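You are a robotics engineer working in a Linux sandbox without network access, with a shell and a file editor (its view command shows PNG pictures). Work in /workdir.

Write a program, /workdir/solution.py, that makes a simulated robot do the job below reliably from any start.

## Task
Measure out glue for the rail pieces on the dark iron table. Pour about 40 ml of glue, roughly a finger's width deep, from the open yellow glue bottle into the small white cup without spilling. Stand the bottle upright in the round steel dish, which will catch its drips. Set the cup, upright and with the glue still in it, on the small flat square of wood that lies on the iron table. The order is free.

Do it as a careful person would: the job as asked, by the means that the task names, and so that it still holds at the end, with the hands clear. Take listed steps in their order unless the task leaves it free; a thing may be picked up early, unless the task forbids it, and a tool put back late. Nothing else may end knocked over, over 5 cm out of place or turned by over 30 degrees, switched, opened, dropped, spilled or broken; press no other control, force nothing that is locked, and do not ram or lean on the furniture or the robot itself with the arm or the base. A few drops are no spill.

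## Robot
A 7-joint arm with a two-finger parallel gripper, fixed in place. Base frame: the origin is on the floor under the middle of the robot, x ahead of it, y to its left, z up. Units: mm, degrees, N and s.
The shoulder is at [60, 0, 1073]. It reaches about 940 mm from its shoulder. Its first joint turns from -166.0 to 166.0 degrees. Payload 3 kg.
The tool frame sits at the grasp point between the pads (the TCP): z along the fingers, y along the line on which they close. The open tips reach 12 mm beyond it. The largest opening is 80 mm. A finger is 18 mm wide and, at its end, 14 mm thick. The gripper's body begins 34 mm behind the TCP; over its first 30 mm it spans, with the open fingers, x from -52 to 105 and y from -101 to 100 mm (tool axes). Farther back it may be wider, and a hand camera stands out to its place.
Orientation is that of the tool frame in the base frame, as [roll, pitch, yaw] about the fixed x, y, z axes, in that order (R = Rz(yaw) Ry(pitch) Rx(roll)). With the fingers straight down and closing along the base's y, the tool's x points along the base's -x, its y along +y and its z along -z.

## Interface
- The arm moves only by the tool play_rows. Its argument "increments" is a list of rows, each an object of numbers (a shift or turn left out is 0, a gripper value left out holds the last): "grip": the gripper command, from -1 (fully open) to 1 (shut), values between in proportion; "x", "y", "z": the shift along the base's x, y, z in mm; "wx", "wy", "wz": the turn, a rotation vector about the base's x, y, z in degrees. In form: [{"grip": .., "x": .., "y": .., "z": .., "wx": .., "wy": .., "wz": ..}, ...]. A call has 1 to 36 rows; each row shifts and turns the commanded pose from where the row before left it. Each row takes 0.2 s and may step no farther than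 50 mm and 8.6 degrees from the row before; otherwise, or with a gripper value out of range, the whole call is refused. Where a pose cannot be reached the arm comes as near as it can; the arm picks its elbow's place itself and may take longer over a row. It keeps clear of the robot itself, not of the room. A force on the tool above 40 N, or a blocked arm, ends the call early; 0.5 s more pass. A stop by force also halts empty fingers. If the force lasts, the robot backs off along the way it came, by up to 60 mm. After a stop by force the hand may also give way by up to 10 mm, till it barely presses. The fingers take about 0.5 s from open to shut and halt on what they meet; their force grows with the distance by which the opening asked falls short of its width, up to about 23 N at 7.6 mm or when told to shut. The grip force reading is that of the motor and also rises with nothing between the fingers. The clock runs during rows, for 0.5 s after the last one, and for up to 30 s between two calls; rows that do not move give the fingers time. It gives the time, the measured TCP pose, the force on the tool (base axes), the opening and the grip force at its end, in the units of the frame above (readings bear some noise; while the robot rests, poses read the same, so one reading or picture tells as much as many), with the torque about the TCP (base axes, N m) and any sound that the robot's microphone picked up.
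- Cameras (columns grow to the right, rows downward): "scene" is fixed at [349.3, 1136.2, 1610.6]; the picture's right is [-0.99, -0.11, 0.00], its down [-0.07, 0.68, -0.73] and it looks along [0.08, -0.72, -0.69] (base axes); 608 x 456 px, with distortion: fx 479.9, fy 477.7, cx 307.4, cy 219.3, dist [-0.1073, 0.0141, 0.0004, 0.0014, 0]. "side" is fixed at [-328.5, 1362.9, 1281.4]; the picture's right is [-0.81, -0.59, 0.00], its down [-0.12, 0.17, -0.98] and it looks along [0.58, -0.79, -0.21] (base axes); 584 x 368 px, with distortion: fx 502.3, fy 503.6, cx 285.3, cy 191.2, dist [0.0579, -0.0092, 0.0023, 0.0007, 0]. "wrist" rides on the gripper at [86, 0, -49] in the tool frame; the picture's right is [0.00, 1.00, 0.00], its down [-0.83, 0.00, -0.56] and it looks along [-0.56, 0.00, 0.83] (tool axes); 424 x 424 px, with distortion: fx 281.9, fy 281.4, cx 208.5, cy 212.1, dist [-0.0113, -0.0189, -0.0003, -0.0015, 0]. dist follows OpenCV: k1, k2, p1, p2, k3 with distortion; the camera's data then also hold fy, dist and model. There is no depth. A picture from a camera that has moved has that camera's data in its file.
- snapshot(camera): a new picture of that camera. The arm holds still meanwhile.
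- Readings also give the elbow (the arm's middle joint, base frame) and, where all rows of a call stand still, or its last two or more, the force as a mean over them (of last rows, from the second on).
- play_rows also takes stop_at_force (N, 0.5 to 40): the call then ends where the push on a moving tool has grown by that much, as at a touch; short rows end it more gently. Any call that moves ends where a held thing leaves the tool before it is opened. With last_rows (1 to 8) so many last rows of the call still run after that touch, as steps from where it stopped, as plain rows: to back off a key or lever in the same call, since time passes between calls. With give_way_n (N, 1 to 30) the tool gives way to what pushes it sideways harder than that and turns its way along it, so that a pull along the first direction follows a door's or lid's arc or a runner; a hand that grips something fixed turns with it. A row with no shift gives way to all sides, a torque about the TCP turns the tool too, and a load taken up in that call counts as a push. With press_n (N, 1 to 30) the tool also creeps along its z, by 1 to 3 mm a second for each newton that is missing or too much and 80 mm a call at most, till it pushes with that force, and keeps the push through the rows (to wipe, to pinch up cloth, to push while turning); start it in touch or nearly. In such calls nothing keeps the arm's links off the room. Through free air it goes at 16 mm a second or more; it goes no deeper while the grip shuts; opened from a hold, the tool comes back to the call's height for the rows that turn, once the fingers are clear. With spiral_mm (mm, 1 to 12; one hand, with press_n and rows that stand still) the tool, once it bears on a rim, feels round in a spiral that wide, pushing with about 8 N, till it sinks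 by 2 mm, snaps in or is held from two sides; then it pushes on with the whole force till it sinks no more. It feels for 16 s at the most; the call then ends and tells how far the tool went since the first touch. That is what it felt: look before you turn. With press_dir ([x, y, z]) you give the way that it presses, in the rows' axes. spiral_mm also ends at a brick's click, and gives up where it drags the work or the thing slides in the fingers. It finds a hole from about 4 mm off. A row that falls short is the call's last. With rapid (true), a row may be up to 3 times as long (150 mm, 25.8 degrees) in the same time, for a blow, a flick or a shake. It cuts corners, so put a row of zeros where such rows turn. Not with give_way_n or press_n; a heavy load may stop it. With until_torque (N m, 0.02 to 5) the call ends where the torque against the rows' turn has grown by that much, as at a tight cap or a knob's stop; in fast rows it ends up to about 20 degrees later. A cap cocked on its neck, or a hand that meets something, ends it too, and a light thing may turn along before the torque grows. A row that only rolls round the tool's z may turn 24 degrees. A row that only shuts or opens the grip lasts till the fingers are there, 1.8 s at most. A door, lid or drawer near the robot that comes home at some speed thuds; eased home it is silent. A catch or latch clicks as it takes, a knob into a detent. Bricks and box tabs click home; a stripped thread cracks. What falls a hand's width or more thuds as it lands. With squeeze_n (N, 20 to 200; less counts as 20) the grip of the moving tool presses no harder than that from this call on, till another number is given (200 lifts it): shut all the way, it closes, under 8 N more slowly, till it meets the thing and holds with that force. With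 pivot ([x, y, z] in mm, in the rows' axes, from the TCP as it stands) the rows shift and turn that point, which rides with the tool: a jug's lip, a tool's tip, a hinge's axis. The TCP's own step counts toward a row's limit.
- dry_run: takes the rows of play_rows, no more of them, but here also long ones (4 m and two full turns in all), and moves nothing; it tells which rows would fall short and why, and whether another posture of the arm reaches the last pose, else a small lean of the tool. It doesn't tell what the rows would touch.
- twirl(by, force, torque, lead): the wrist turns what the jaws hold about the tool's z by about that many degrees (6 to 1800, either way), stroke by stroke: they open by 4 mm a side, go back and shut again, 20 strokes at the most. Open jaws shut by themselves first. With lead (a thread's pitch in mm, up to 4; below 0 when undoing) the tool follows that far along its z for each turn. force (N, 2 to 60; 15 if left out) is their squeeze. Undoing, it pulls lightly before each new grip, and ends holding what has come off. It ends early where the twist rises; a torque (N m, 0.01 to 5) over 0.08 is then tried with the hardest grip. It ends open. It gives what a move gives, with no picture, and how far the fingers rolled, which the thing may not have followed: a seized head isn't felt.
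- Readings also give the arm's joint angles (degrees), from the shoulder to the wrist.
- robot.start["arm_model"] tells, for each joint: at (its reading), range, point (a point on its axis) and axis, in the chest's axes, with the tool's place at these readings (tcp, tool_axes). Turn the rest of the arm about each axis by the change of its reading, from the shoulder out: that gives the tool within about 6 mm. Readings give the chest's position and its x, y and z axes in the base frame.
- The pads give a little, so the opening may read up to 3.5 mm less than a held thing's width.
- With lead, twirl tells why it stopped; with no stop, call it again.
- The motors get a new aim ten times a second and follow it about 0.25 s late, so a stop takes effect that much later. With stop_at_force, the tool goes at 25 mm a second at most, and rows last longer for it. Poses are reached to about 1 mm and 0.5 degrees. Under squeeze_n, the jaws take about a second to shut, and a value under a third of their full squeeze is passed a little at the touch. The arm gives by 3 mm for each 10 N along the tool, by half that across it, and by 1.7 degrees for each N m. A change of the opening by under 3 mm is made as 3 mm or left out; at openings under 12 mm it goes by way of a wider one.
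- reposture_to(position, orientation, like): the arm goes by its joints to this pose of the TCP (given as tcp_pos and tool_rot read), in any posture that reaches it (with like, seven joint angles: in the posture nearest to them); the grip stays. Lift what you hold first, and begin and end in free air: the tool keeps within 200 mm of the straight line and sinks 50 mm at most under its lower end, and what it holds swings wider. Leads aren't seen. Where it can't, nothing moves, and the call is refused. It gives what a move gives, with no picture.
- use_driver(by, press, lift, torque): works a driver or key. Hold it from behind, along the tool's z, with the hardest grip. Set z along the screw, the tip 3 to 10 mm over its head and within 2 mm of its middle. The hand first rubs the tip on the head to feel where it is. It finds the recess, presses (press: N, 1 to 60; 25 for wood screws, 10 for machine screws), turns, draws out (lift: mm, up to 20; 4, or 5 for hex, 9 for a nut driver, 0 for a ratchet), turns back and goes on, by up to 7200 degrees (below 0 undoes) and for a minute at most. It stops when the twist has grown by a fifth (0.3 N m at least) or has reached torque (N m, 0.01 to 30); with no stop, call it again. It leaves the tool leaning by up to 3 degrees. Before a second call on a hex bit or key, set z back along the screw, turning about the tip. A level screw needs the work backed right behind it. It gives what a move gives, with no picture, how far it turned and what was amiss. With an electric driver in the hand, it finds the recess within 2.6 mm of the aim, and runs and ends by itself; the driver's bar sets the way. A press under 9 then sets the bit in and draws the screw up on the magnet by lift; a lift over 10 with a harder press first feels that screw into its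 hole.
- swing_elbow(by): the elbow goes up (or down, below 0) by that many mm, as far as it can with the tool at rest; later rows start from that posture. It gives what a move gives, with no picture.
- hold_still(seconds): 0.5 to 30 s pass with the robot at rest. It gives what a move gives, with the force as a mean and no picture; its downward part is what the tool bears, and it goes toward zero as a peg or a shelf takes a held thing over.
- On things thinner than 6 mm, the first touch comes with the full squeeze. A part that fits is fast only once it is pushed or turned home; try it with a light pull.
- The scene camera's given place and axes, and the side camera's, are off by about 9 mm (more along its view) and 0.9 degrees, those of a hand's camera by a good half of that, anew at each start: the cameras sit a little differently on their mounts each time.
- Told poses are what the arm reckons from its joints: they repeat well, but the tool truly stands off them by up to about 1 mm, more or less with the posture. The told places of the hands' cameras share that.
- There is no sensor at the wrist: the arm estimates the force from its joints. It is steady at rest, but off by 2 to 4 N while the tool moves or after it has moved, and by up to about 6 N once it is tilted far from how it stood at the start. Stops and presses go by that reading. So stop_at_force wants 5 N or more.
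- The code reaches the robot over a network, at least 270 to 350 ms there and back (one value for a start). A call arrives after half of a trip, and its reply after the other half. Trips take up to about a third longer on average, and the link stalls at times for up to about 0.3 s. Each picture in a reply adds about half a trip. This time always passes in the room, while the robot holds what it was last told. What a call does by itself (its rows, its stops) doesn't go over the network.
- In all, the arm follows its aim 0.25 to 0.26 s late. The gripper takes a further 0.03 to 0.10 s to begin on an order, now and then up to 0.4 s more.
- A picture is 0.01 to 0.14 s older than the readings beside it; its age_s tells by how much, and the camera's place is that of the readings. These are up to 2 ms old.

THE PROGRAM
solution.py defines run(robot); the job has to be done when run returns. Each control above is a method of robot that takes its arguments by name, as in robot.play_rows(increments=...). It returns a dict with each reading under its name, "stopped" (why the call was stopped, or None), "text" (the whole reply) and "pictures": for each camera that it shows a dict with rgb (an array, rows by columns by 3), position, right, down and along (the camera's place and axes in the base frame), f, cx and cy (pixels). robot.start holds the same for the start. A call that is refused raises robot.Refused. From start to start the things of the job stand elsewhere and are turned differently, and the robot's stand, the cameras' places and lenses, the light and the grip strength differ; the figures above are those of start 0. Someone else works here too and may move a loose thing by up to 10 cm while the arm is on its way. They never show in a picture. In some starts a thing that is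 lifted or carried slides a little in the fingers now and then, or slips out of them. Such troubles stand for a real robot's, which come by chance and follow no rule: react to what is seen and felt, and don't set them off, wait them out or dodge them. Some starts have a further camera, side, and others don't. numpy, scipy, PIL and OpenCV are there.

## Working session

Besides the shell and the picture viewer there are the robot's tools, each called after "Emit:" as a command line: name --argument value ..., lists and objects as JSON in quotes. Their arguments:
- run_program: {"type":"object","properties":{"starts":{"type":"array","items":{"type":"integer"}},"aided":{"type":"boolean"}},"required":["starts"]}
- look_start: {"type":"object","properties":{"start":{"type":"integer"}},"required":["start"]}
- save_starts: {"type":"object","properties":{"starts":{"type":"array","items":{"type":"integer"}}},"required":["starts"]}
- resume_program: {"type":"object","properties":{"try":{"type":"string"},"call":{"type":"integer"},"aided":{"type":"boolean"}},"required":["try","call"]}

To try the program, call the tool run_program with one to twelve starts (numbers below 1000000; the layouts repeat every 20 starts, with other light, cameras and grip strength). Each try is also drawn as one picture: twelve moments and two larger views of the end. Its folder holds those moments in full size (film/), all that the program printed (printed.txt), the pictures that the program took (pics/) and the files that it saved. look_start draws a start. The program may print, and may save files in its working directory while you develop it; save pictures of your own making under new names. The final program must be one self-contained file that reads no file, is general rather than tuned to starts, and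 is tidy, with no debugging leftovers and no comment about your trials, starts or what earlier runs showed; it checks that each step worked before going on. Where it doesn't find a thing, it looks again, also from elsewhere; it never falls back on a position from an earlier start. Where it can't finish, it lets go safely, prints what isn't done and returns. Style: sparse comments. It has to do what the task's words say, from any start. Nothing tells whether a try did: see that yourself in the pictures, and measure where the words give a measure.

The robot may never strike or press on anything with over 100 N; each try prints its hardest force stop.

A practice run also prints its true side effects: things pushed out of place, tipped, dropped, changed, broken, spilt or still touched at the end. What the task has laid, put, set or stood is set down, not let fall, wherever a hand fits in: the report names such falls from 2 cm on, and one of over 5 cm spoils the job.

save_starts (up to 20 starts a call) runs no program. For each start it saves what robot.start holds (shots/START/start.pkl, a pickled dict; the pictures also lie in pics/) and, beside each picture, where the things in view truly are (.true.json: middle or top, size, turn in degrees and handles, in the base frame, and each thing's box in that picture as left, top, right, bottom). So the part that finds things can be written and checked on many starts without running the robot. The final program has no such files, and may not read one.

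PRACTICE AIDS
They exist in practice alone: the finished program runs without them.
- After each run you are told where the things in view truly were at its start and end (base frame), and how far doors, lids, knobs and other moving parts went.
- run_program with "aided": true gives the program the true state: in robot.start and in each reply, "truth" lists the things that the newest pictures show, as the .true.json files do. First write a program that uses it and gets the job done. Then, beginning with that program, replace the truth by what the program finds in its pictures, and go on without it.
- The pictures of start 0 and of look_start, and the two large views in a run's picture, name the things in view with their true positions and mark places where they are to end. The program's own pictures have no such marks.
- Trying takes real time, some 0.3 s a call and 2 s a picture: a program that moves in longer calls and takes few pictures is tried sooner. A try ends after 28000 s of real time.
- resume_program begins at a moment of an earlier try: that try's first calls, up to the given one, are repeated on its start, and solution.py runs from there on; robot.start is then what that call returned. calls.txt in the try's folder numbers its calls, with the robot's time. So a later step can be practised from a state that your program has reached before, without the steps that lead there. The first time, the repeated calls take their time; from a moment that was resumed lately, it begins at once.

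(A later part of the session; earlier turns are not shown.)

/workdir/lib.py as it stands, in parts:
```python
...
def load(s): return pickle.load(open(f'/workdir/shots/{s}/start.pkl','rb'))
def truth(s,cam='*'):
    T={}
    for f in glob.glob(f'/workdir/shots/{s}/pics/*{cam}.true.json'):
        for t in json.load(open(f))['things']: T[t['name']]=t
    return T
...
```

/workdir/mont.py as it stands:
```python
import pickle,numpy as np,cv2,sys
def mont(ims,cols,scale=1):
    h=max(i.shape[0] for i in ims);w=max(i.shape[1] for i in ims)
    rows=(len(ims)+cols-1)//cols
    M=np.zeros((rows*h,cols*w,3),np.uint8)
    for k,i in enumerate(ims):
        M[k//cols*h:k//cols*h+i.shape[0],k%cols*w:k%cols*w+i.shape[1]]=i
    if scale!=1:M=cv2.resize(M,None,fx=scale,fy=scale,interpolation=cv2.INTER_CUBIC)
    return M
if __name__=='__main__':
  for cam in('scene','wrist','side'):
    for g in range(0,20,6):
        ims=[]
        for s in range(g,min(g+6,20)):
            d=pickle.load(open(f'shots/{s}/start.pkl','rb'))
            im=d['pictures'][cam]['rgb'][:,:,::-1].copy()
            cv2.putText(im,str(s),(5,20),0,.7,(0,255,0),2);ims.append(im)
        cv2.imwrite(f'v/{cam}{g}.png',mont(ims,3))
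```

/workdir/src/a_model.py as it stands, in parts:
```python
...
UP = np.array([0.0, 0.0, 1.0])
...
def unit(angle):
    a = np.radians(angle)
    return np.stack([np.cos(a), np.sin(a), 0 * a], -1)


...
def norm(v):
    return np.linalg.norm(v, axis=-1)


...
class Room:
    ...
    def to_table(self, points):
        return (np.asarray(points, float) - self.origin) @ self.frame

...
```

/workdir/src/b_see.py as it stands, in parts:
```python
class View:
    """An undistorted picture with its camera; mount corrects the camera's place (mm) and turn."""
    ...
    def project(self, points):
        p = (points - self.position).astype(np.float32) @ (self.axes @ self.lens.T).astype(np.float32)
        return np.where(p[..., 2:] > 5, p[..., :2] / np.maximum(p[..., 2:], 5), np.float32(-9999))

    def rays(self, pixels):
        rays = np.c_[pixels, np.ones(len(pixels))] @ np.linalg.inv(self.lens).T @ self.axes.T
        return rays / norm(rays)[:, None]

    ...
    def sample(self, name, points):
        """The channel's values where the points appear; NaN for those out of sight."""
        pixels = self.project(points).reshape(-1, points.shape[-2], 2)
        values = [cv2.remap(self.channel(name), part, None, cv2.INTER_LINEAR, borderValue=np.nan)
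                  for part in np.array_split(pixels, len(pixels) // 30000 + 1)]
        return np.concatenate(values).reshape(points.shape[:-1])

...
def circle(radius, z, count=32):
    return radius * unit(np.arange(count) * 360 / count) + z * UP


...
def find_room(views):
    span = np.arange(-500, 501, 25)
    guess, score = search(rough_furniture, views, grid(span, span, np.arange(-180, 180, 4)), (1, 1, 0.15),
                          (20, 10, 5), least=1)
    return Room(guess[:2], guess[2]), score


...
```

View /workdir/v/b.png

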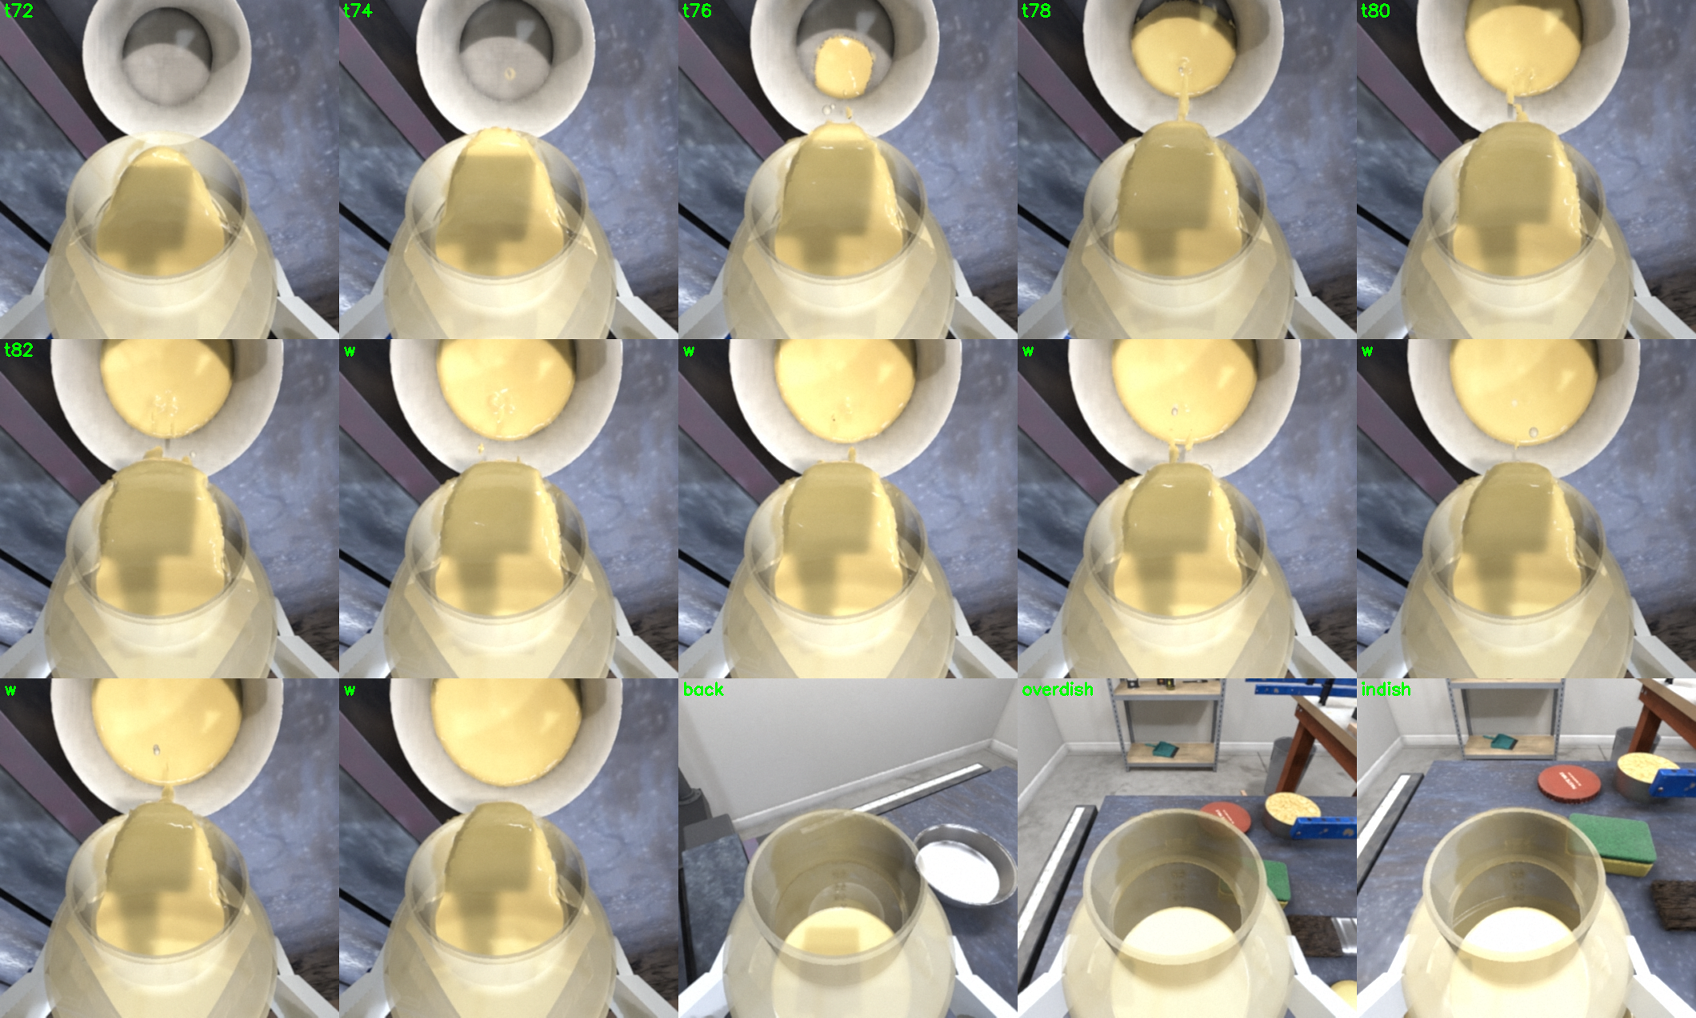

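View /workdir/v/a.png

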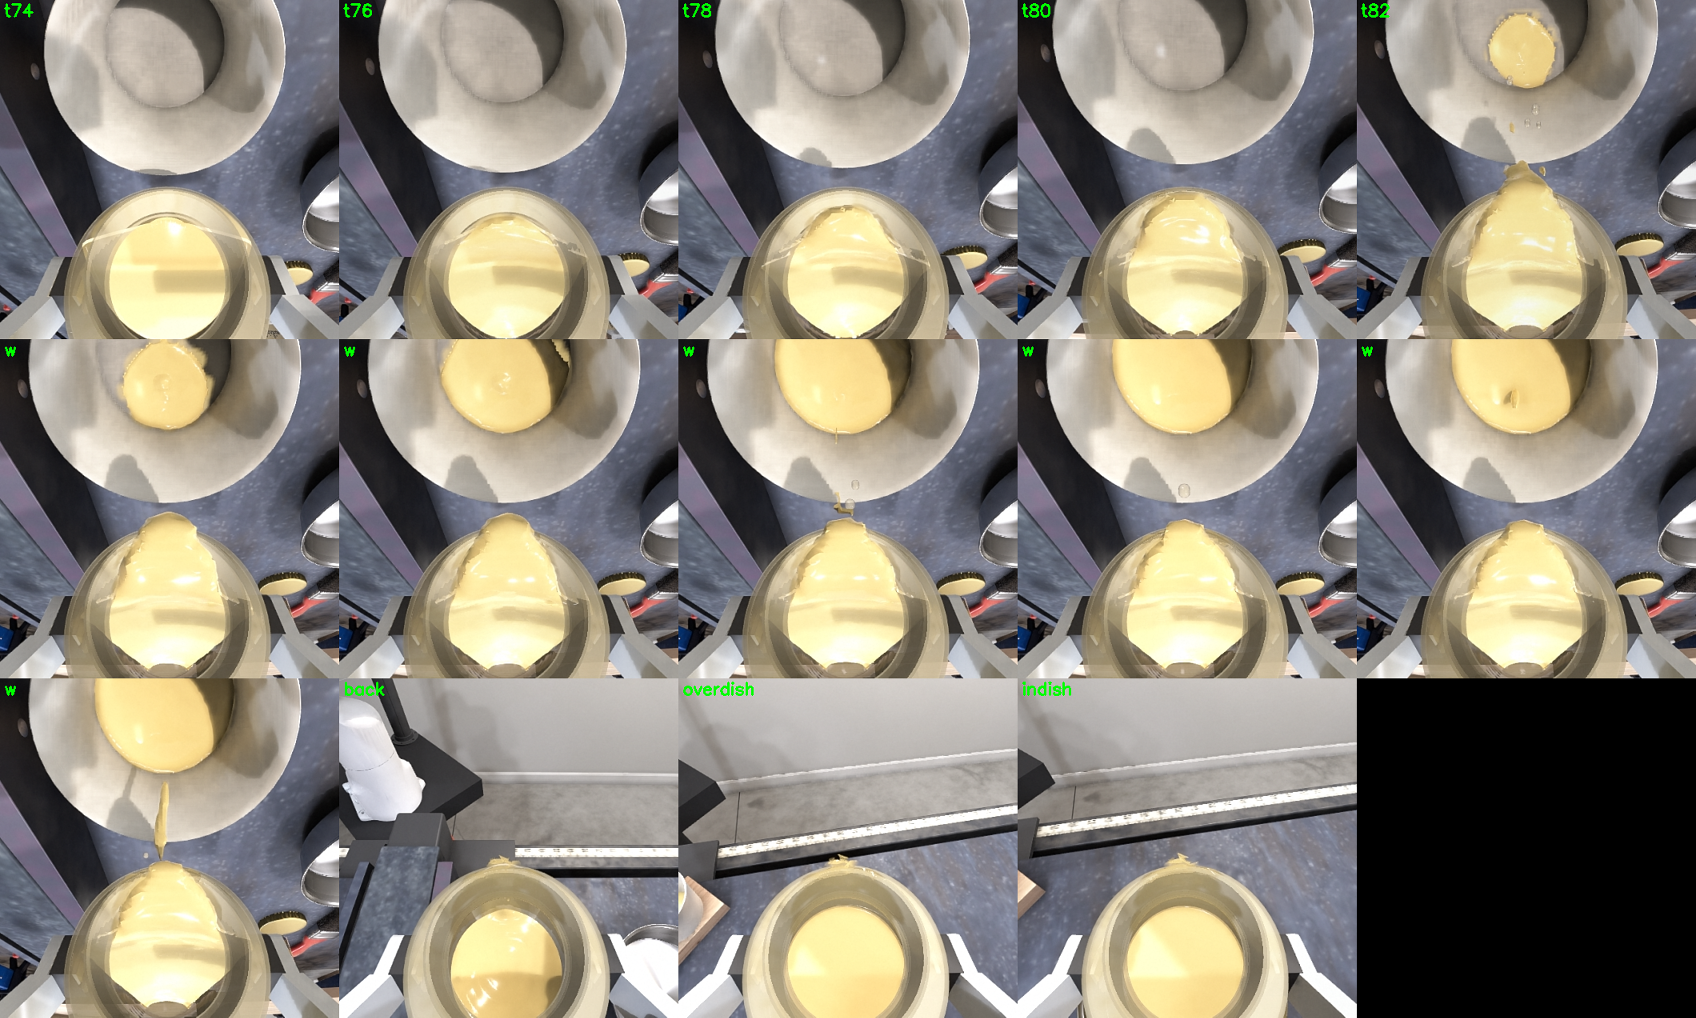

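```bash
cd /workdir && cat > dev.py <<'E'
import pickle,glob,json,sys,os
for f in sorted(glob.glob('/workdir/src/[a-y]_*.py')):
    exec(compile(open(f).read(),f,'exec'))
from lib import mont
np.set_printoptions(precision=1,suppress=True,linewidth=160)
B,C,D,Wd='glue bottle','glue cup','steel parts dish','rail offcut'
def tr(e,n):
    for t in e[4]:
        if t['name']==n: return t
def poly(im,v,pts,col,s=1,closed=True):
    p=v.project(pts)
    if np.abs(p).max()<5000: cv2.polylines(im,[np.int32(((p+.5)*s-.5)*16)],closed,col,1,cv2.LINE_AA,4)
def big(v,s): return cv2.resize(v.rgb[:,:,::-1],None,fx=s,fy=s,interpolation=cv2.INTER_CUBIC).copy()
E
python3 - <<'E'
from dev import *
L=pickle.load(open('runs/007_start14/log.pkl','rb'));m=np.array([1.81, -4.62, 2.19, 0.02, -0.32, -0.25])
print(tr(L[20],C));print(tr(L[20],Wd));print(tr(L[45],D));print(tr(L[46],B))
ims=[]
for i in (4,10,19,20,26,41):
    e=L[i];v=View(e[2],m);t=tr(e,C);c=np.array(t['centre'],float);c[2]=t['foot_top_z'][0]
    im=big(v,1.5)
    poly(im,v,c+circle(41,52.5,64),(0,0,255),1.5);poly(im,v,c+circle(30,2,64),(0,255,0),1.5)
    ims.append(im)
cv2.imwrite('v/a.png',mont(ims,3,1))
E
```

```text
{'name': 'glue cup', 'centre': [502.0, 370.0, 906.0], 'size': [82.0, 80.0, 53.0], 'yaw': 51.0, 'tilt': 0, 'foot_top_z': [879.0, 932.0]}
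{'name': 'rail offcut', 'centre': [501.0, 369.0, 870.0], 'size': [85.0, 70.0, 20.0], 'yaw': 15.0, 'tilt': 0, 'foot_top_z': [860.0, 879.0]}
{'name': 'steel parts dish', 'centre': [500.0, 570.0, 881.0], 'size': [150.0, 146.0, 42.0], 'yaw': 90.0, 'tilt': 0, 'foot_top_z': [860.0, 902.0]}
{'name': 'glue bottle', 'centre': [500.0, 569.0, 958.0], 'size': [64.0, 64.0, 168.0], 'yaw': -178.0, 'tilt': 0, 'foot_top_z': [874.0, 1042.0]}
```

View /workdir/v/a.png

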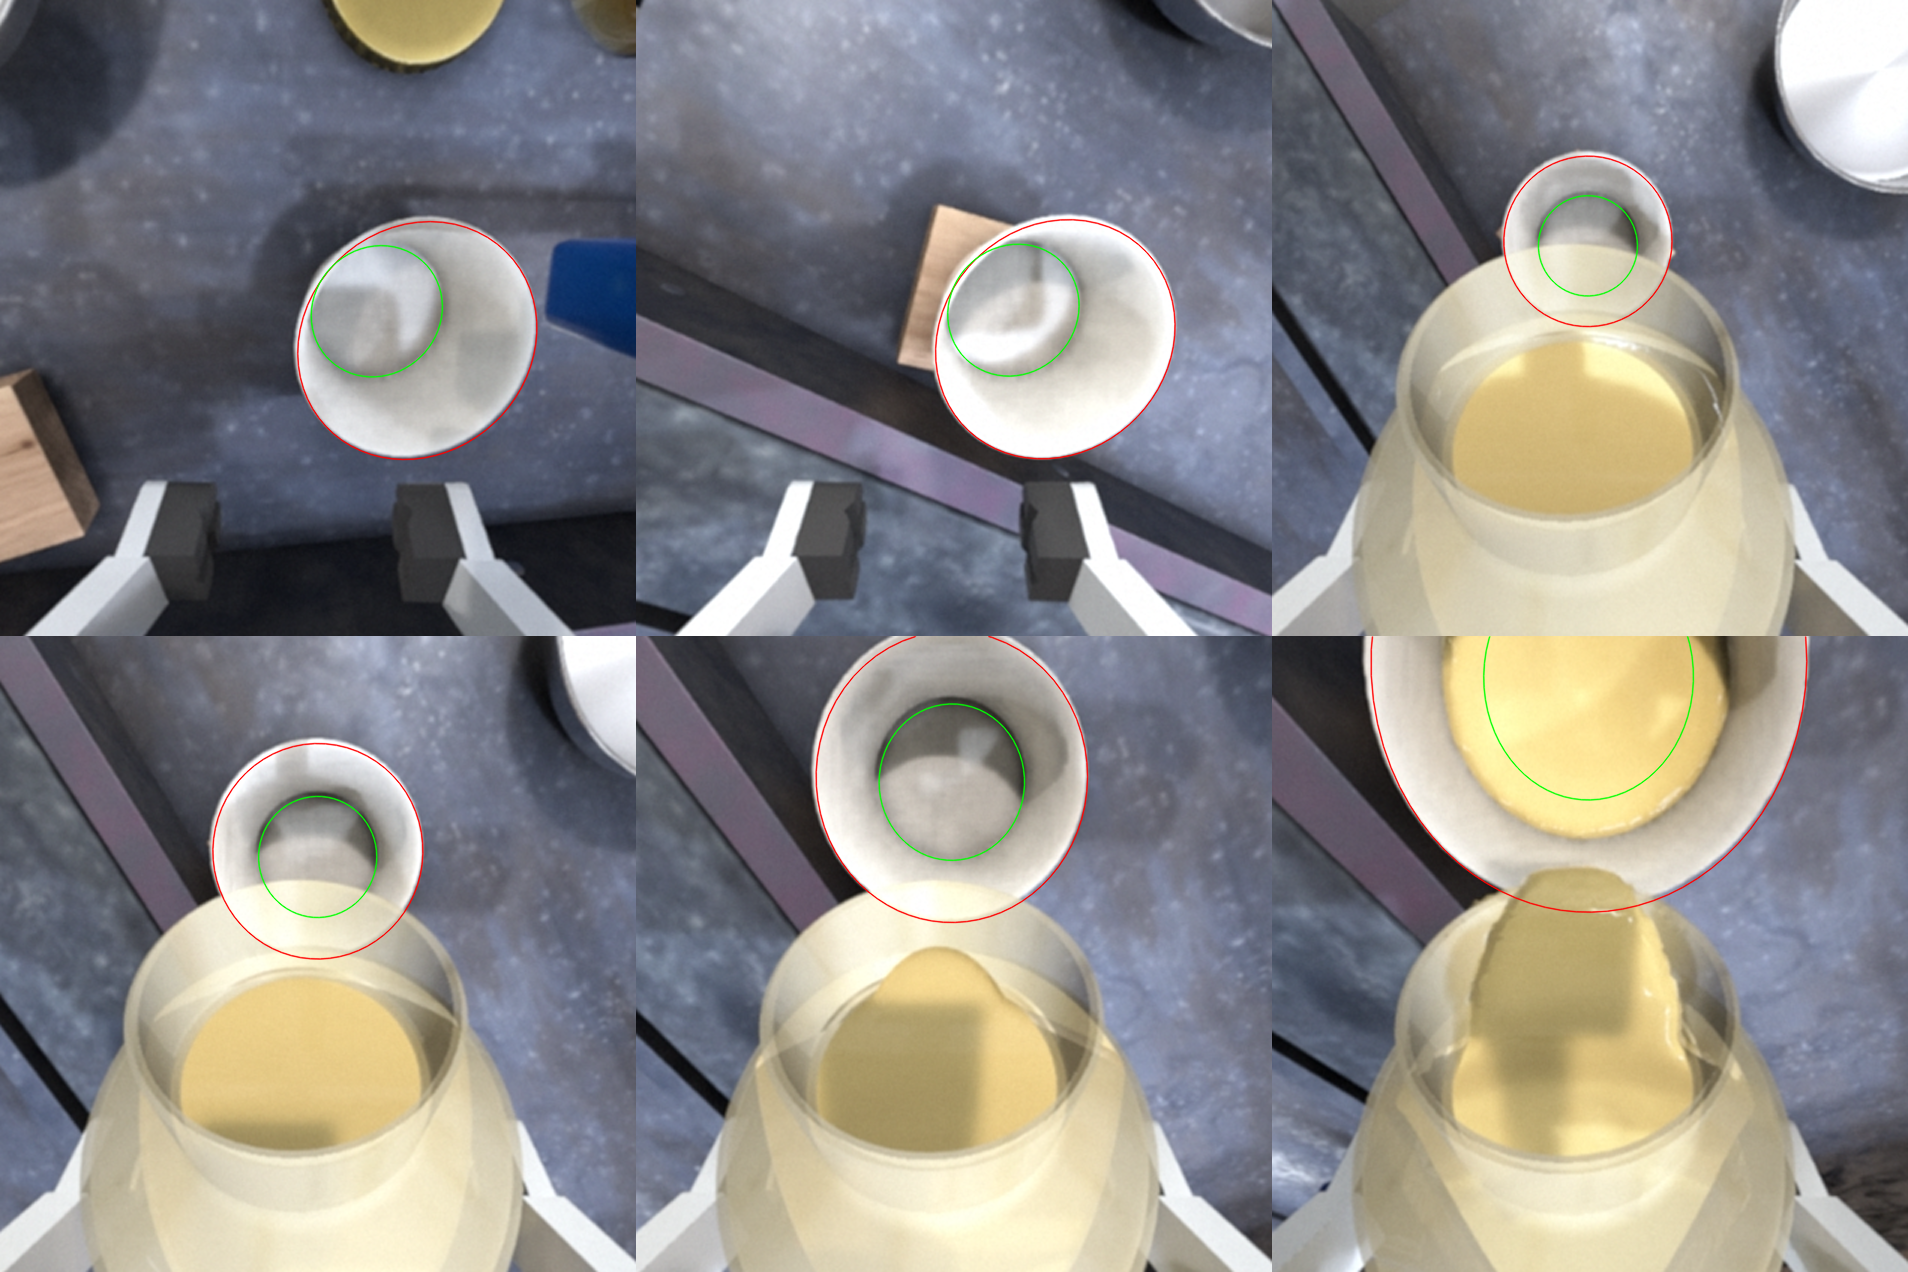

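```bash
cd /workdir && cat > t_cup.py <<'E'
from dev import *
def edge(v,name,c,r,z,span,sign,n=90):
    rs=np.arange(-span,span+.01,.2)
    pts=c+(r+rs)[None,:,None]*unit(np.arange(n)*360/n)[:,None]+z*UP
    val=v.sample(name,pts);g=ndimage.gaussian_filter1d(val,2.5,axis=1,order=1)*sign
    ok=np.isfinite(g).all(1);k=np.nan_to_num(g).argmax(1);st=np.nan_to_num(g).max(1)
    ok&=(k>1)&(k<len(rs)-2)
    return v.project(pts[np.arange(n),k])[ok],st[ok]
for run,m,idx in (('007_start14',[1.81, -4.62, 2.19, 0.02, -0.32, -0.25],(10,19,20,24,28)),('007_start1',[-0.33, -3.2, 3.53, 0.09, 0.31, 0.15],(11,20,21,26,30))):
    L=pickle.load(open(f'runs/{run}/log.pkl','rb'));m=np.array(m)
    V=[View(L[i][2],m) for i in idx];t=tr(L[idx[-1]],C);c=np.array([*t['centre'][:2],879.5])
    for nm,ch,r,z,sp,sg in (('rim','white',41.5,52.5,3,-1),):
        E=[edge(v,ch,c,r,z,sp,sg) for v in V]
        def res(p):
            o=[]
            for v,(px,st) in zip(V,E):
                d=v.rays(px);q=v.position+d*((p[2]-v.position[2])/d[:,2])[:,None];o.append(norm(q[:,:2]-p[:2])-p[3])
            return np.concatenate(o)
        s=least_squares(res,[*c[:2],c[2]+z,r],loss='cauchy',f_scale=.3);print(run,nm,(s.x-[*c,0]).round(2).tolist(),np.median(np.abs(s.fun)))
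        c[:2]=s.x[:2]
    # radial profiles of darkness, as seen from above
    for v in V[2:]:
        rs=np.arange(27,43,.5)
        print(v.position[2]-c[2],np.nanmean(v.sample('bright',c+rs[:,None,None]*unit(np.arange(0,360,4.))[None]+2.5*UP),1)[:16]*100-600)
E
python3 t_cup.py
python3 - <<'E'
from dev import *
L=pickle.load(open('runs/007_start1/log.pkl','rb'))
ims=[cv2.resize(L[i][2]['rgb'][:,:,::-1],None,fx=2,fy=2,interpolation=cv2.INTER_CUBIC) for i in (6,22)]
cv2.imwrite('v/a.png',mont(ims,2,1))
E
```

```text
007_start14 rim [-1.87, 0.43, 53.72, 41.02] 0.19639221889226022
221.68930282268434 [11.8  8.8  5.7  2.7  0.6  0.9  4.4 10.8 17.1 22.2 25.5 27.8 29.5 31.3 33.2 35.2]
200.24141837541674 [ -2.5  -5.8  -9.5 -13.3 -16.9 -18.8 -16.3  -8.6   0.6   7.6  11.9  14.7  17.2  19.7  22.   24.2]
178.58633430493364 [ -8.  -11.4 -15.3 -19.5 -23.7 -26.5 -23.8 -14.   -4.1   1.7   5.1   8.   10.7  13.1  15.2  17.2]
007_start1 rim [-0.47, 1.0, 51.86, 41.21] 0.11319931173492392
166.13314382271642 [-19.5 -23.2 -27.4 -32.1 -37.  -41.5 -43.2 -33.3 -17.5  -9.3  -6.5  -3.9  -0.9   2.2   4.8   7. ]
148.81324286833865 [-13.5 -16.9 -20.7 -24.8 -29.5 -34.3 -37.8 -33.8 -15.3  -4.3  -2.1   0.9   4.5   7.3   9.6  11.6]
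135.63918084924 [ -1.6  -3.6  -6.1  -8.8 -11.8 -14.3 -16.5 -13.6  -2.    2.5   5.1   8.6  11.8  14.3  16.5  18.5]
```

View /workdir/v/a.png

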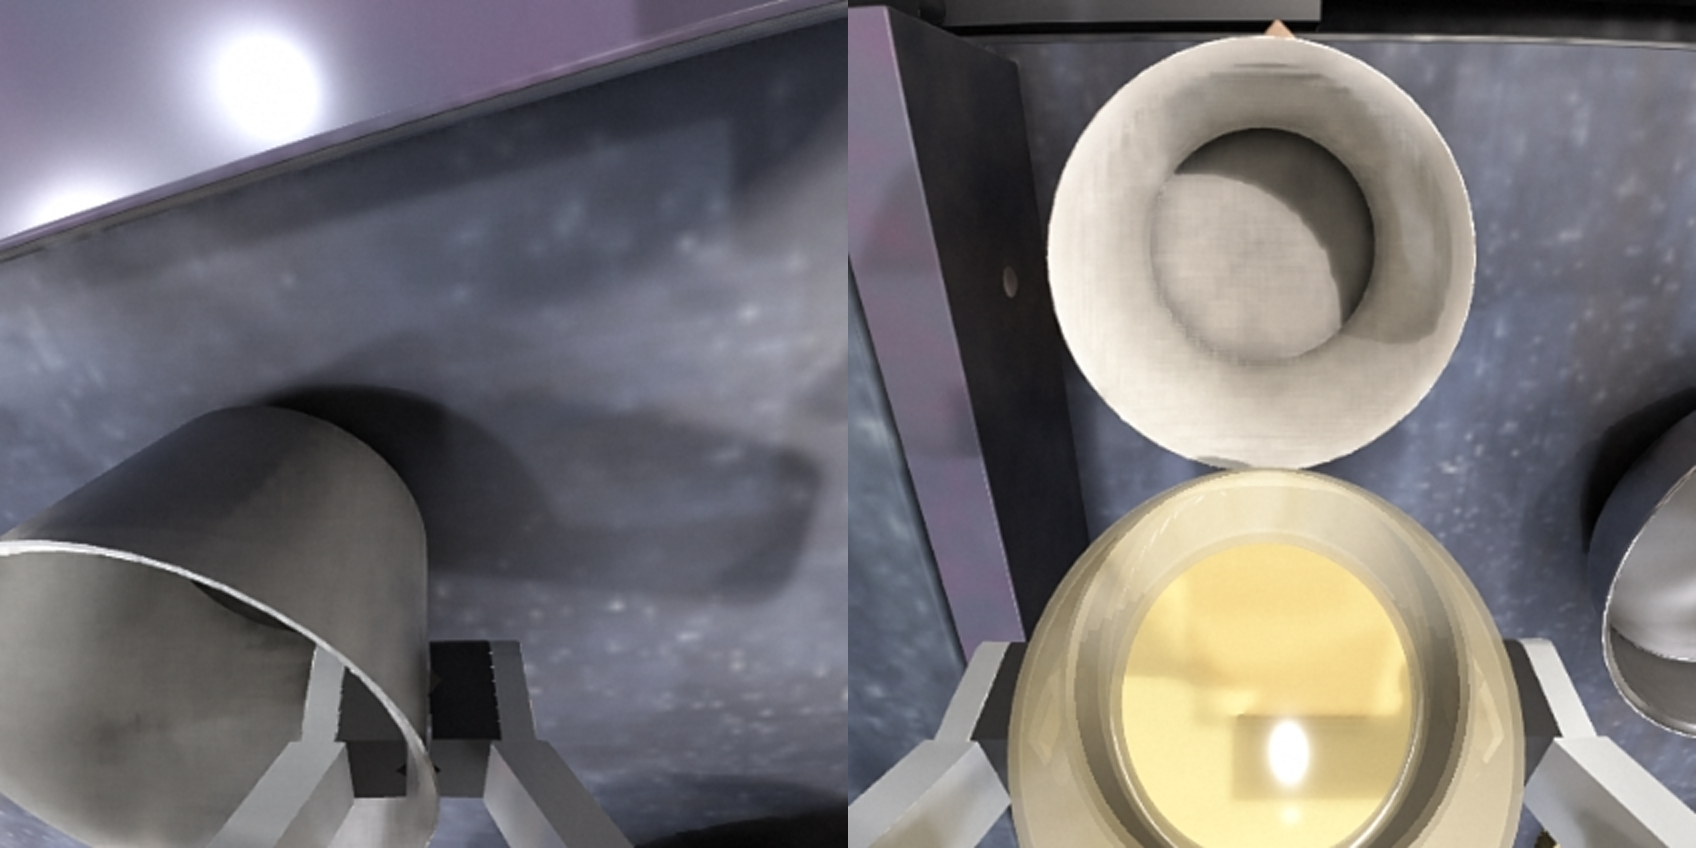

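```bash
cd /workdir && cat >> t_cup.py <<'E'
print('-----')
def rin(z): return 30.7+(40.1-30.7)*(z-2.5)/50
def ml(z): r0=rin(2.5);r=rin(z);return np.pi*(z-2.5)*(r0*r0+r0*r+r*r)/3e3
for run,m,idx,rng in (('007_start14',[1.81, -4.62, 2.19, 0.02, -0.32, -0.25],(10,19,20,24,28),range(29,42)),('007_start1',[-0.33, -3.2, 3.53, 0.09, 0.31, 0.15],(11,20,21,26,30),range(34,43))):
    L=pickle.load(open(f'runs/{run}/log.pkl','rb'));m=np.array(m)
    t=tr(L[idx[-1]],C);c0=np.array([*t['centre'][:2],879.5])
    def fitrim(v):
        px,st=edge(v,'white',c0,41.3,52.5,4,-1);d=v.rays(px)
        def res(p):
            q=v.position+d*((p[2]+52.5-v.position[2])/d[:,2])[:,None];return np.r_[norm(q[:,:2]-p[:2])-41.1,(p[2]-c0[2])*.2]
        return least_squares(res,c0,loss='cauchy',f_scale=.3).x
    E=[];V=[View(L[i][2],m) for i in idx];cs=[fitrim(v) for v in V]
    E=[edge(v,'bright',c,30.7,2.5,3,1) for v,c in zip(V,cs)]
    def res(p):
        o=[]
        for v,c,(px,st) in zip(V,cs,E):
            d=v.rays(px);q=v.position+d*((c[2]+p[0]-v.position[2])/d[:,2])[:,None];o.append(norm(q[:,:2]-c[:2])-p[1])
        return np.concatenate(o)
    print('floor',least_squares(res,[2.5,30.7],loss='cauchy',f_scale=.3).x.round(2).tolist())
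    for i in rng:
        e=L[i]
        if e[1]!='wrist':continue
        v=View(e[2],m);c=fitrim(v);zs=np.arange(-8,45,.25)
        pts=c+np.stack([circle(rin(z),z,90) for z in zs]);val=v.sample('yellow',pts)
        g=-ndimage.gaussian_filter1d(val,3,axis=0,order=1);g=np.where(np.isfinite(g),g,np.nan)
        prof=np.nanmedian(g,1);z=zs[np.nanargmax(prof)]
        print(e[0],e[3]['time_s'],tr(e,B)['tilt'],(c-c0),z,round(ml(z),1),round(np.nanmax(prof),3))
E
python3 t_cup.py 2>/dev/null | sed -n '/-----/,$p'; cat vol.py
```

```text
-----
floor [7.66, 29.99]
t72 108.1 72 [-1.7  0.3  0.4] 34.5 114.5 0.0
t74 111.4 74 [-1.7  0.4  0.5] 29.25 92.9 0.0
t76 114.7 76 [-2.   0.2  0.1] 29.0 91.9 0.001
t78 118.0 78 [-1.8  0.3  0.2] 9.0 20.0 0.009
t80 121.4 80 [-1.9  0.3  0.3] 11.25 27.3 0.012
t82 124.6 82 [-1.5  0.3  0.2] 15.25 40.8 0.016
w 126.9 82 [-1.6  0.2  0.3] 18.0 50.4 0.017
w 129.2 82 [-1.6  0.2  0.3] 20.0 57.6 0.016
w 131.4 82 [-1.6  0.3  0.2] 21.5 63.1 0.016
w 133.7 82 [-1.6  0.3  0.1] 22.75 67.7 0.019
w 136.0 82 [-1.5  0.2  0.1] 24.0 72.4 0.018
w 136.0 82 [-1.6  0.2  0.2] 24.25 73.4 0.019
floor [2.33, 30.89]
t80 129.6 79 [-0.3  0.9 -0.2] 28.75 90.9 0.0
t82 133.2 81 [-0.4  0.7 -0.2] 24.5 74.3 0.001
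w 135.6 81 [-0.4  0.7 -0.1] 26.0 80.1 0.001
w 138.1 81 [-0.4  0.7 -0.1] 7.25 14.5 0.012
w 140.7 81 [-0.4  0.7 -0.1] 9.25 20.8 0.01
w 143.1 81 [-0.4  0.7 -0.1] 9.0 20.0 0.013
w 145.6 81 [-0.4  0.7 -0.1] 9.0 20.0 0.012
w 145.6 81 [-0.4  0.7 -0.2] 9.0 20.0 0.013
import numpy as np
z=np.arange(1.5,168,.25)+.125;r=np.interp(z,[0,137,148,168],[31,31,16,16])
def V(t):
    u=np.clip((16+(168-z)/np.tan(np.radians(t))*-1)/r,-1,1)
    return (r*r*(np.arccos(u)-u*np.sqrt(1-u*u))).sum()*.25/1000
print([(t,round(V(t))) for t in range(40,96,3)]);print([(h,round((np.pi*r*r)[z<h].sum()*.25/1000)) for h in(95,100,110,120,130)])
```

```bash
cd /workdir && python3 - <<'E'
from dev import *
L=pickle.load(open('runs/007_start14/log.pkl','rb'));m=np.array([1.81, -4.62, 2.19, 0.02, -0.32, -0.25])
ims=[]
for i,h in ((12,110),(46,90),(18,110),(42,90)):
    e=L[i];v=View(e[2],m);t=tr(e,B);c=np.array(t['centre'],float);c[2]=t['foot_top_z'][0]
    im=big(v,2)
    for z,col in ((h,(0,0,255)),(h+10,(0,255,0))):
        pts=c+circle(31,z,48)
        for p in v.project(pts): cv2.circle(im,np.int32(p*2+.5),1,col,-1)
    for p in v.project(c+circle(17,168,48)): cv2.circle(im,np.int32(p*2+.5),1,(255,0,0),-1)
    ims.append(im)
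cv2.imwrite('v/a.png',mont(ims,2,1))
E
```

```text
(no output)
```

View /workdir/v/a.png

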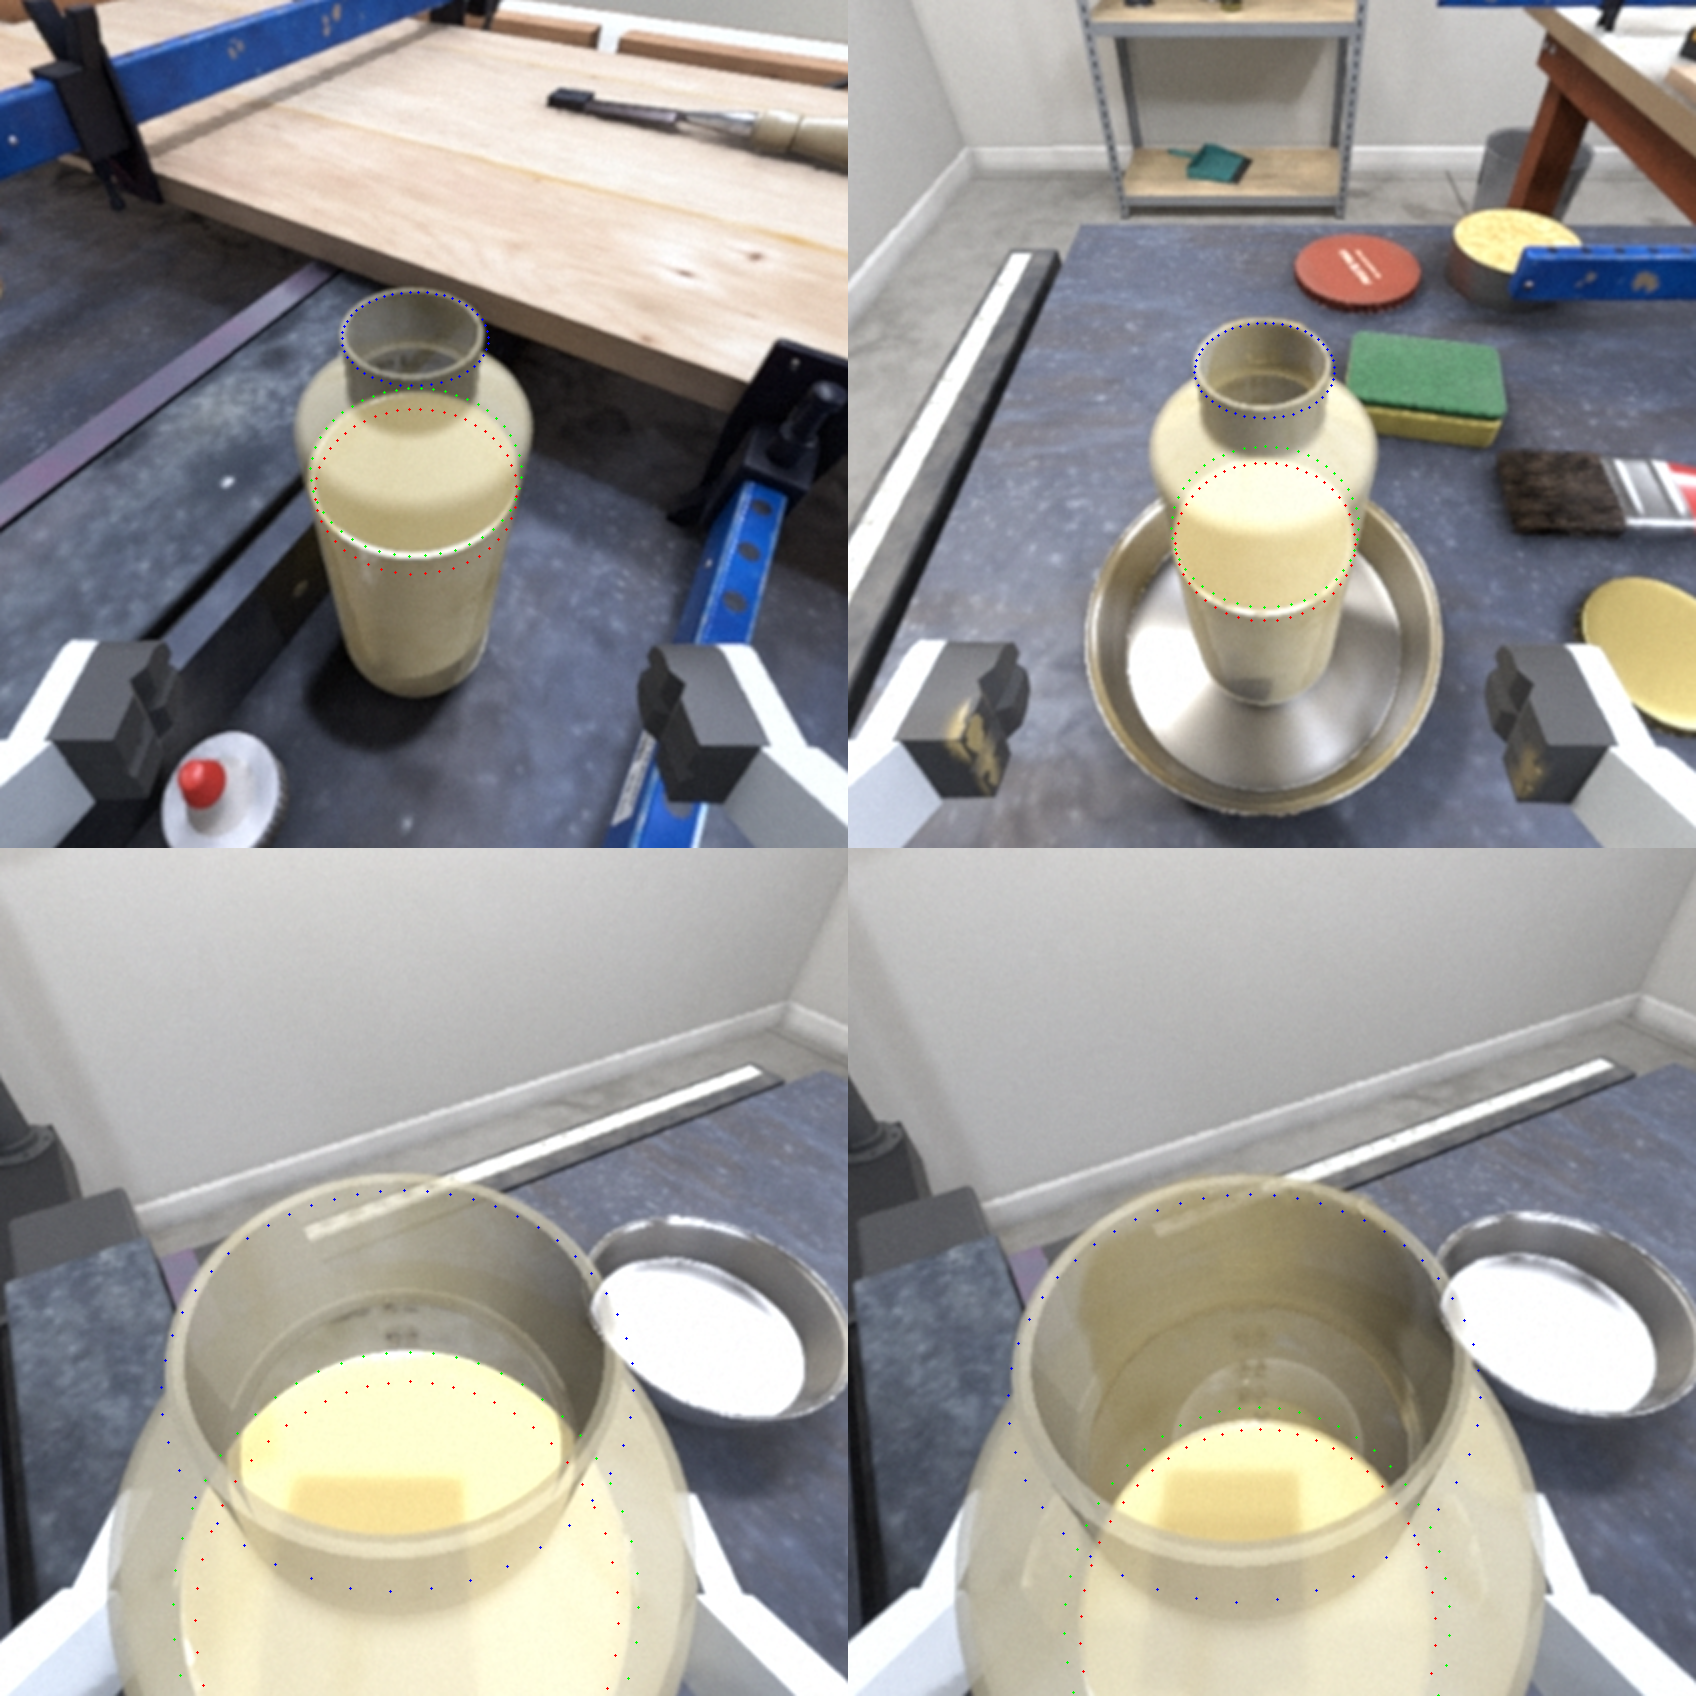

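```bash
cd /workdir && cat t_reg.py | head -30; cat lib.py | head -30; ls shots/0 shots/0/pics; python3 - <<'E'
import pickle
d=pickle.load(open('shots/0/start.pkl','rb'));print(list(d),list(d['pictures']['wrist']))
E
```

```text
from lib import load,truth,mont
import time
exec(open('src/a_model.py').read()+open('src/b_see.py').read())
np.set_printoptions(precision=1,suppress=True)
for s in range(20):
    d=load(s);t=time.time();o=[]
    for cam in('scene','side'):
        g,sc=search(rough_furniture,[View(d['pictures'][cam])],grid(np.arange(-500,501,25),np.arange(-500,501,25),np.arange(-180,180,4)),(1,1,.15),(20,10,5),least=1)
        o.append((g,round(float(sc),2),-g[:2]@yaw_matrix(g[2])[:2,:2]))
    print(s,*o[0],'|',*o[1],round(time.time()-t,1))
import pickle,json,glob,numpy as np,cv2
from mont import mont
def load(s): return pickle.load(open(f'/workdir/shots/{s}/start.pkl','rb'))
def truth(s,cam='*'):
    T={}
    for f in glob.glob(f'/workdir/shots/{s}/pics/*{cam}.true.json'):
        for t in json.load(open(f))['things']: T[t['name']]=t
    return T
def crop(im,c,r,out=300):
    p=cv2.copyMakeBorder(im,r,r,r,r,cv2.BORDER_CONSTANT)
    x,y=int(c[0]),int(c[1])
    return cv2.resize(p[y:y+2*r,x:x+2*r],(out,out),interpolation=cv2.INTER_CUBIC)
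from scipy.spatial.transform import Rotation as Rot
from scipy.optimize import least_squares
np.set_printoptions(precision=2,suppress=True,linewidth=150)
class Cam:
    def __init__(s,p,corr=None):
        s.rgb=p.get('rgb');s.R=np.c_[p['right'],p['down'],p['along']].astype(float)
        u,_,v=np.linalg.svd(s.R);s.R=u@v
        s.c=np.array(p['position'],float)
        s.K=np.array([[p['f'],0,p['cx']],[0,p.get('fy',p['f']),p['cy']],[0,0,1.]]);s.d=np.array(p['dist'],float)
        if corr is not None:
            s.c=s.c+s.R@corr[:3];s.R=s.R@Rot.from_rotvec(corr[3:6],degrees=True).as_matrix()
    def proj(s,P):
        q=(np.asarray(P,float)-s.c)@s.R;z=np.maximum(q[...,2],1e-3);x=q[...,0]/z;y=q[...,1]/z;r=x*x+y*y
        k1,k2,p1,p2,k3=s.d;r=np.minimum(r,2.5);f=1+k1*r+k2*r*r
        return np.stack([s.K[0,0]*(x*f+2*p1*x*y+p2*(r+2*x*x))+s.K[0,2],s.K[1,1]*(y*f+p1*(r+2*y*y)+2*p2*x*y)+s.K[1,2]],-1)
    def norm(s,uv):
        n=cv2.undistortPoints(np.asarray(uv,float).reshape(-1,1,2),s.K,s.d).reshape(-1,2);return np.c_[n,np.ones(len(n))]
    def ray(s,uv): return s.norm(uv)@s.R.T
shots/0:
pics
start.pkl

shots/0/pics:
000_scene.json
000_scene.png
000_scene.true.json
000_side.json
000_side.png
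000_side.true.json
000_wrist.json
000_wrist.png
000_wrist.true.json
['stopped', 'text', 'time_s', 'tcp_pos', 'tool_rot', 'contact_force', 'torque', 'width', 'grasp_force', 'joint angles', 'elbow', 'chest position', 'chest axes', 'pictures', 'arm_model'] ['position', 'right', 'down', 'along', 'f', 'cx', 'cy', 'fy', 'dist', 'model', 'age_s', 'rgb']
```

```bash
cd /workdir && cat > t_lay.py <<'E'
from dev import *
from lib import load,truth
out={}
for s in range(20):
    d=load(s);T=truth(s)
    V=[View(d['pictures'][c]) for c in ('scene','side','wrist')]
    room,sc=find_room(V)
    # anchor on clutter truth where known
    o=[f'{s:2d} {room.origin[:2]} {room.yaw:.0f} {sc:.2f}']
    for n in (B,C,D,Wd): o.append(f'{n[:6]} {room.to_table(T[n]["centre"])[:2].round()}' if n in T else '-')
    print(*o,[ (n[:5],room.to_table(t['centre'])[:2].round().tolist()) for n,t in T.items() if 'jar' in n and 'lid' not in n]);out[s]=(room.origin,room.yaw,T)
print(list(T))
pickle.dump(out,open('lay.pkl','wb'))
E
python3 t_lay.py
```

```text
 0 [386.7 245. ] 0 0.47 glue b [390. 129.] glue c [277. 127.] steel  [ 31. 436.] rail o [119. 129.] []
 1 [366.7 -76.7] -45 0.59 glue b [443. 119.] glue c [305. 110.] steel  [161. 312.] rail o [ 61. 128.] []
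 2 [315.  271.7] -2 0.40 glue b [530. 115.] glue c [316. 144.] steel  [217. 330.] rail o [123. 153.] []
 3 [ 350. -105.] -42 0.48 glue b [474. 128.] glue c [360. 124.] steel  [124. 383.] rail o [173. 147.] []
 4 [380.  -66.7] -46 0.44 glue b [497.  89.] glue c [289. 114.] steel  [113. 364.] rail o [ 54. 173.] []
 5 [421.7  25. ] 44 0.43 glue b [511. 121.] glue c [399. 202.] steel  [108. 391.] rail o [165. 128.] [('jar o', [456.0, 317.0])]
 6 [336.7 240. ] 0 0.29 glue b [530. 132.] glue c [ 90. 258.] steel  [251. 310.] rail o [135. 135.] []
 7 [360. 250.] -0 0.46 glue b [451. -85.] glue c [356. 122.] steel  [190. 219.] rail o [ 45. 320.] []
 8 [303.3 255. ] -1 0.36 glue b [409. 124.] glue c [276. 106.] steel  [ 88. 318.] rail o [123. 132.] []
 9 [298.3 261.7] -2 0.39 glue b [511. 100.] glue c [277. 164.] steel  [118. 375.] rail o [ 87. 207.] []
10 [370.  -61.7] -46 0.57 glue b [359. 104.] glue c [206. 203.] steel  [121. 371.] rail o [ 48. 209.] []
11 [368.3 -66.7] -46 0.42 glue b [464.  94.] glue c [355. 133.] steel  [139. 307.] rail o [108.  97.] []
12 [311.7 256.7] -0 0.34 glue b [259. 160.] glue c [374. 166.] steel  [120. 324.] rail o [134. 130.] []
13 [350.  206.7] 0 0.38 glue b [420.  96.] glue c [242. 220.] steel  [123. 396.] rail o [ 97. 130.] []
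14 [328.3 246.7] -0 0.39 glue b [436. -91.] glue c [348. 189.] steel  [170. 324.] rail o [172. 123.] []
15 [366.7 -73.3] -46 0.38 glue b [367. 116.] glue c [228. 162.] steel  [ 91. 370.] rail o [ 42. 125.] []
16 [ 73.3 375. ] 44 0.59 glue b [463. 119.] glue c [292. 101.] steel  [164. 289.] rail o [126. 107.] []
17 [356.7 -78.3] -45 0.45 glue b [435. 120.] glue c [295. 203.] steel  [ 91. 372.] rail o [141. 152.] []
18 [360.  -68.3] -44 0.56 glue b [463. 114.] glue c [357. 165.] steel  [157. 314.] rail o [134. 124.] []
19 [371.7 -93.3] -44 0.45 glue b [490. 106.] glue c [300. 140.] steel  [123. 341.] rail o [ 41. 127.] []
['glue bottle', 'glue cup', 'steel parts dish', 'rail offcut']
```

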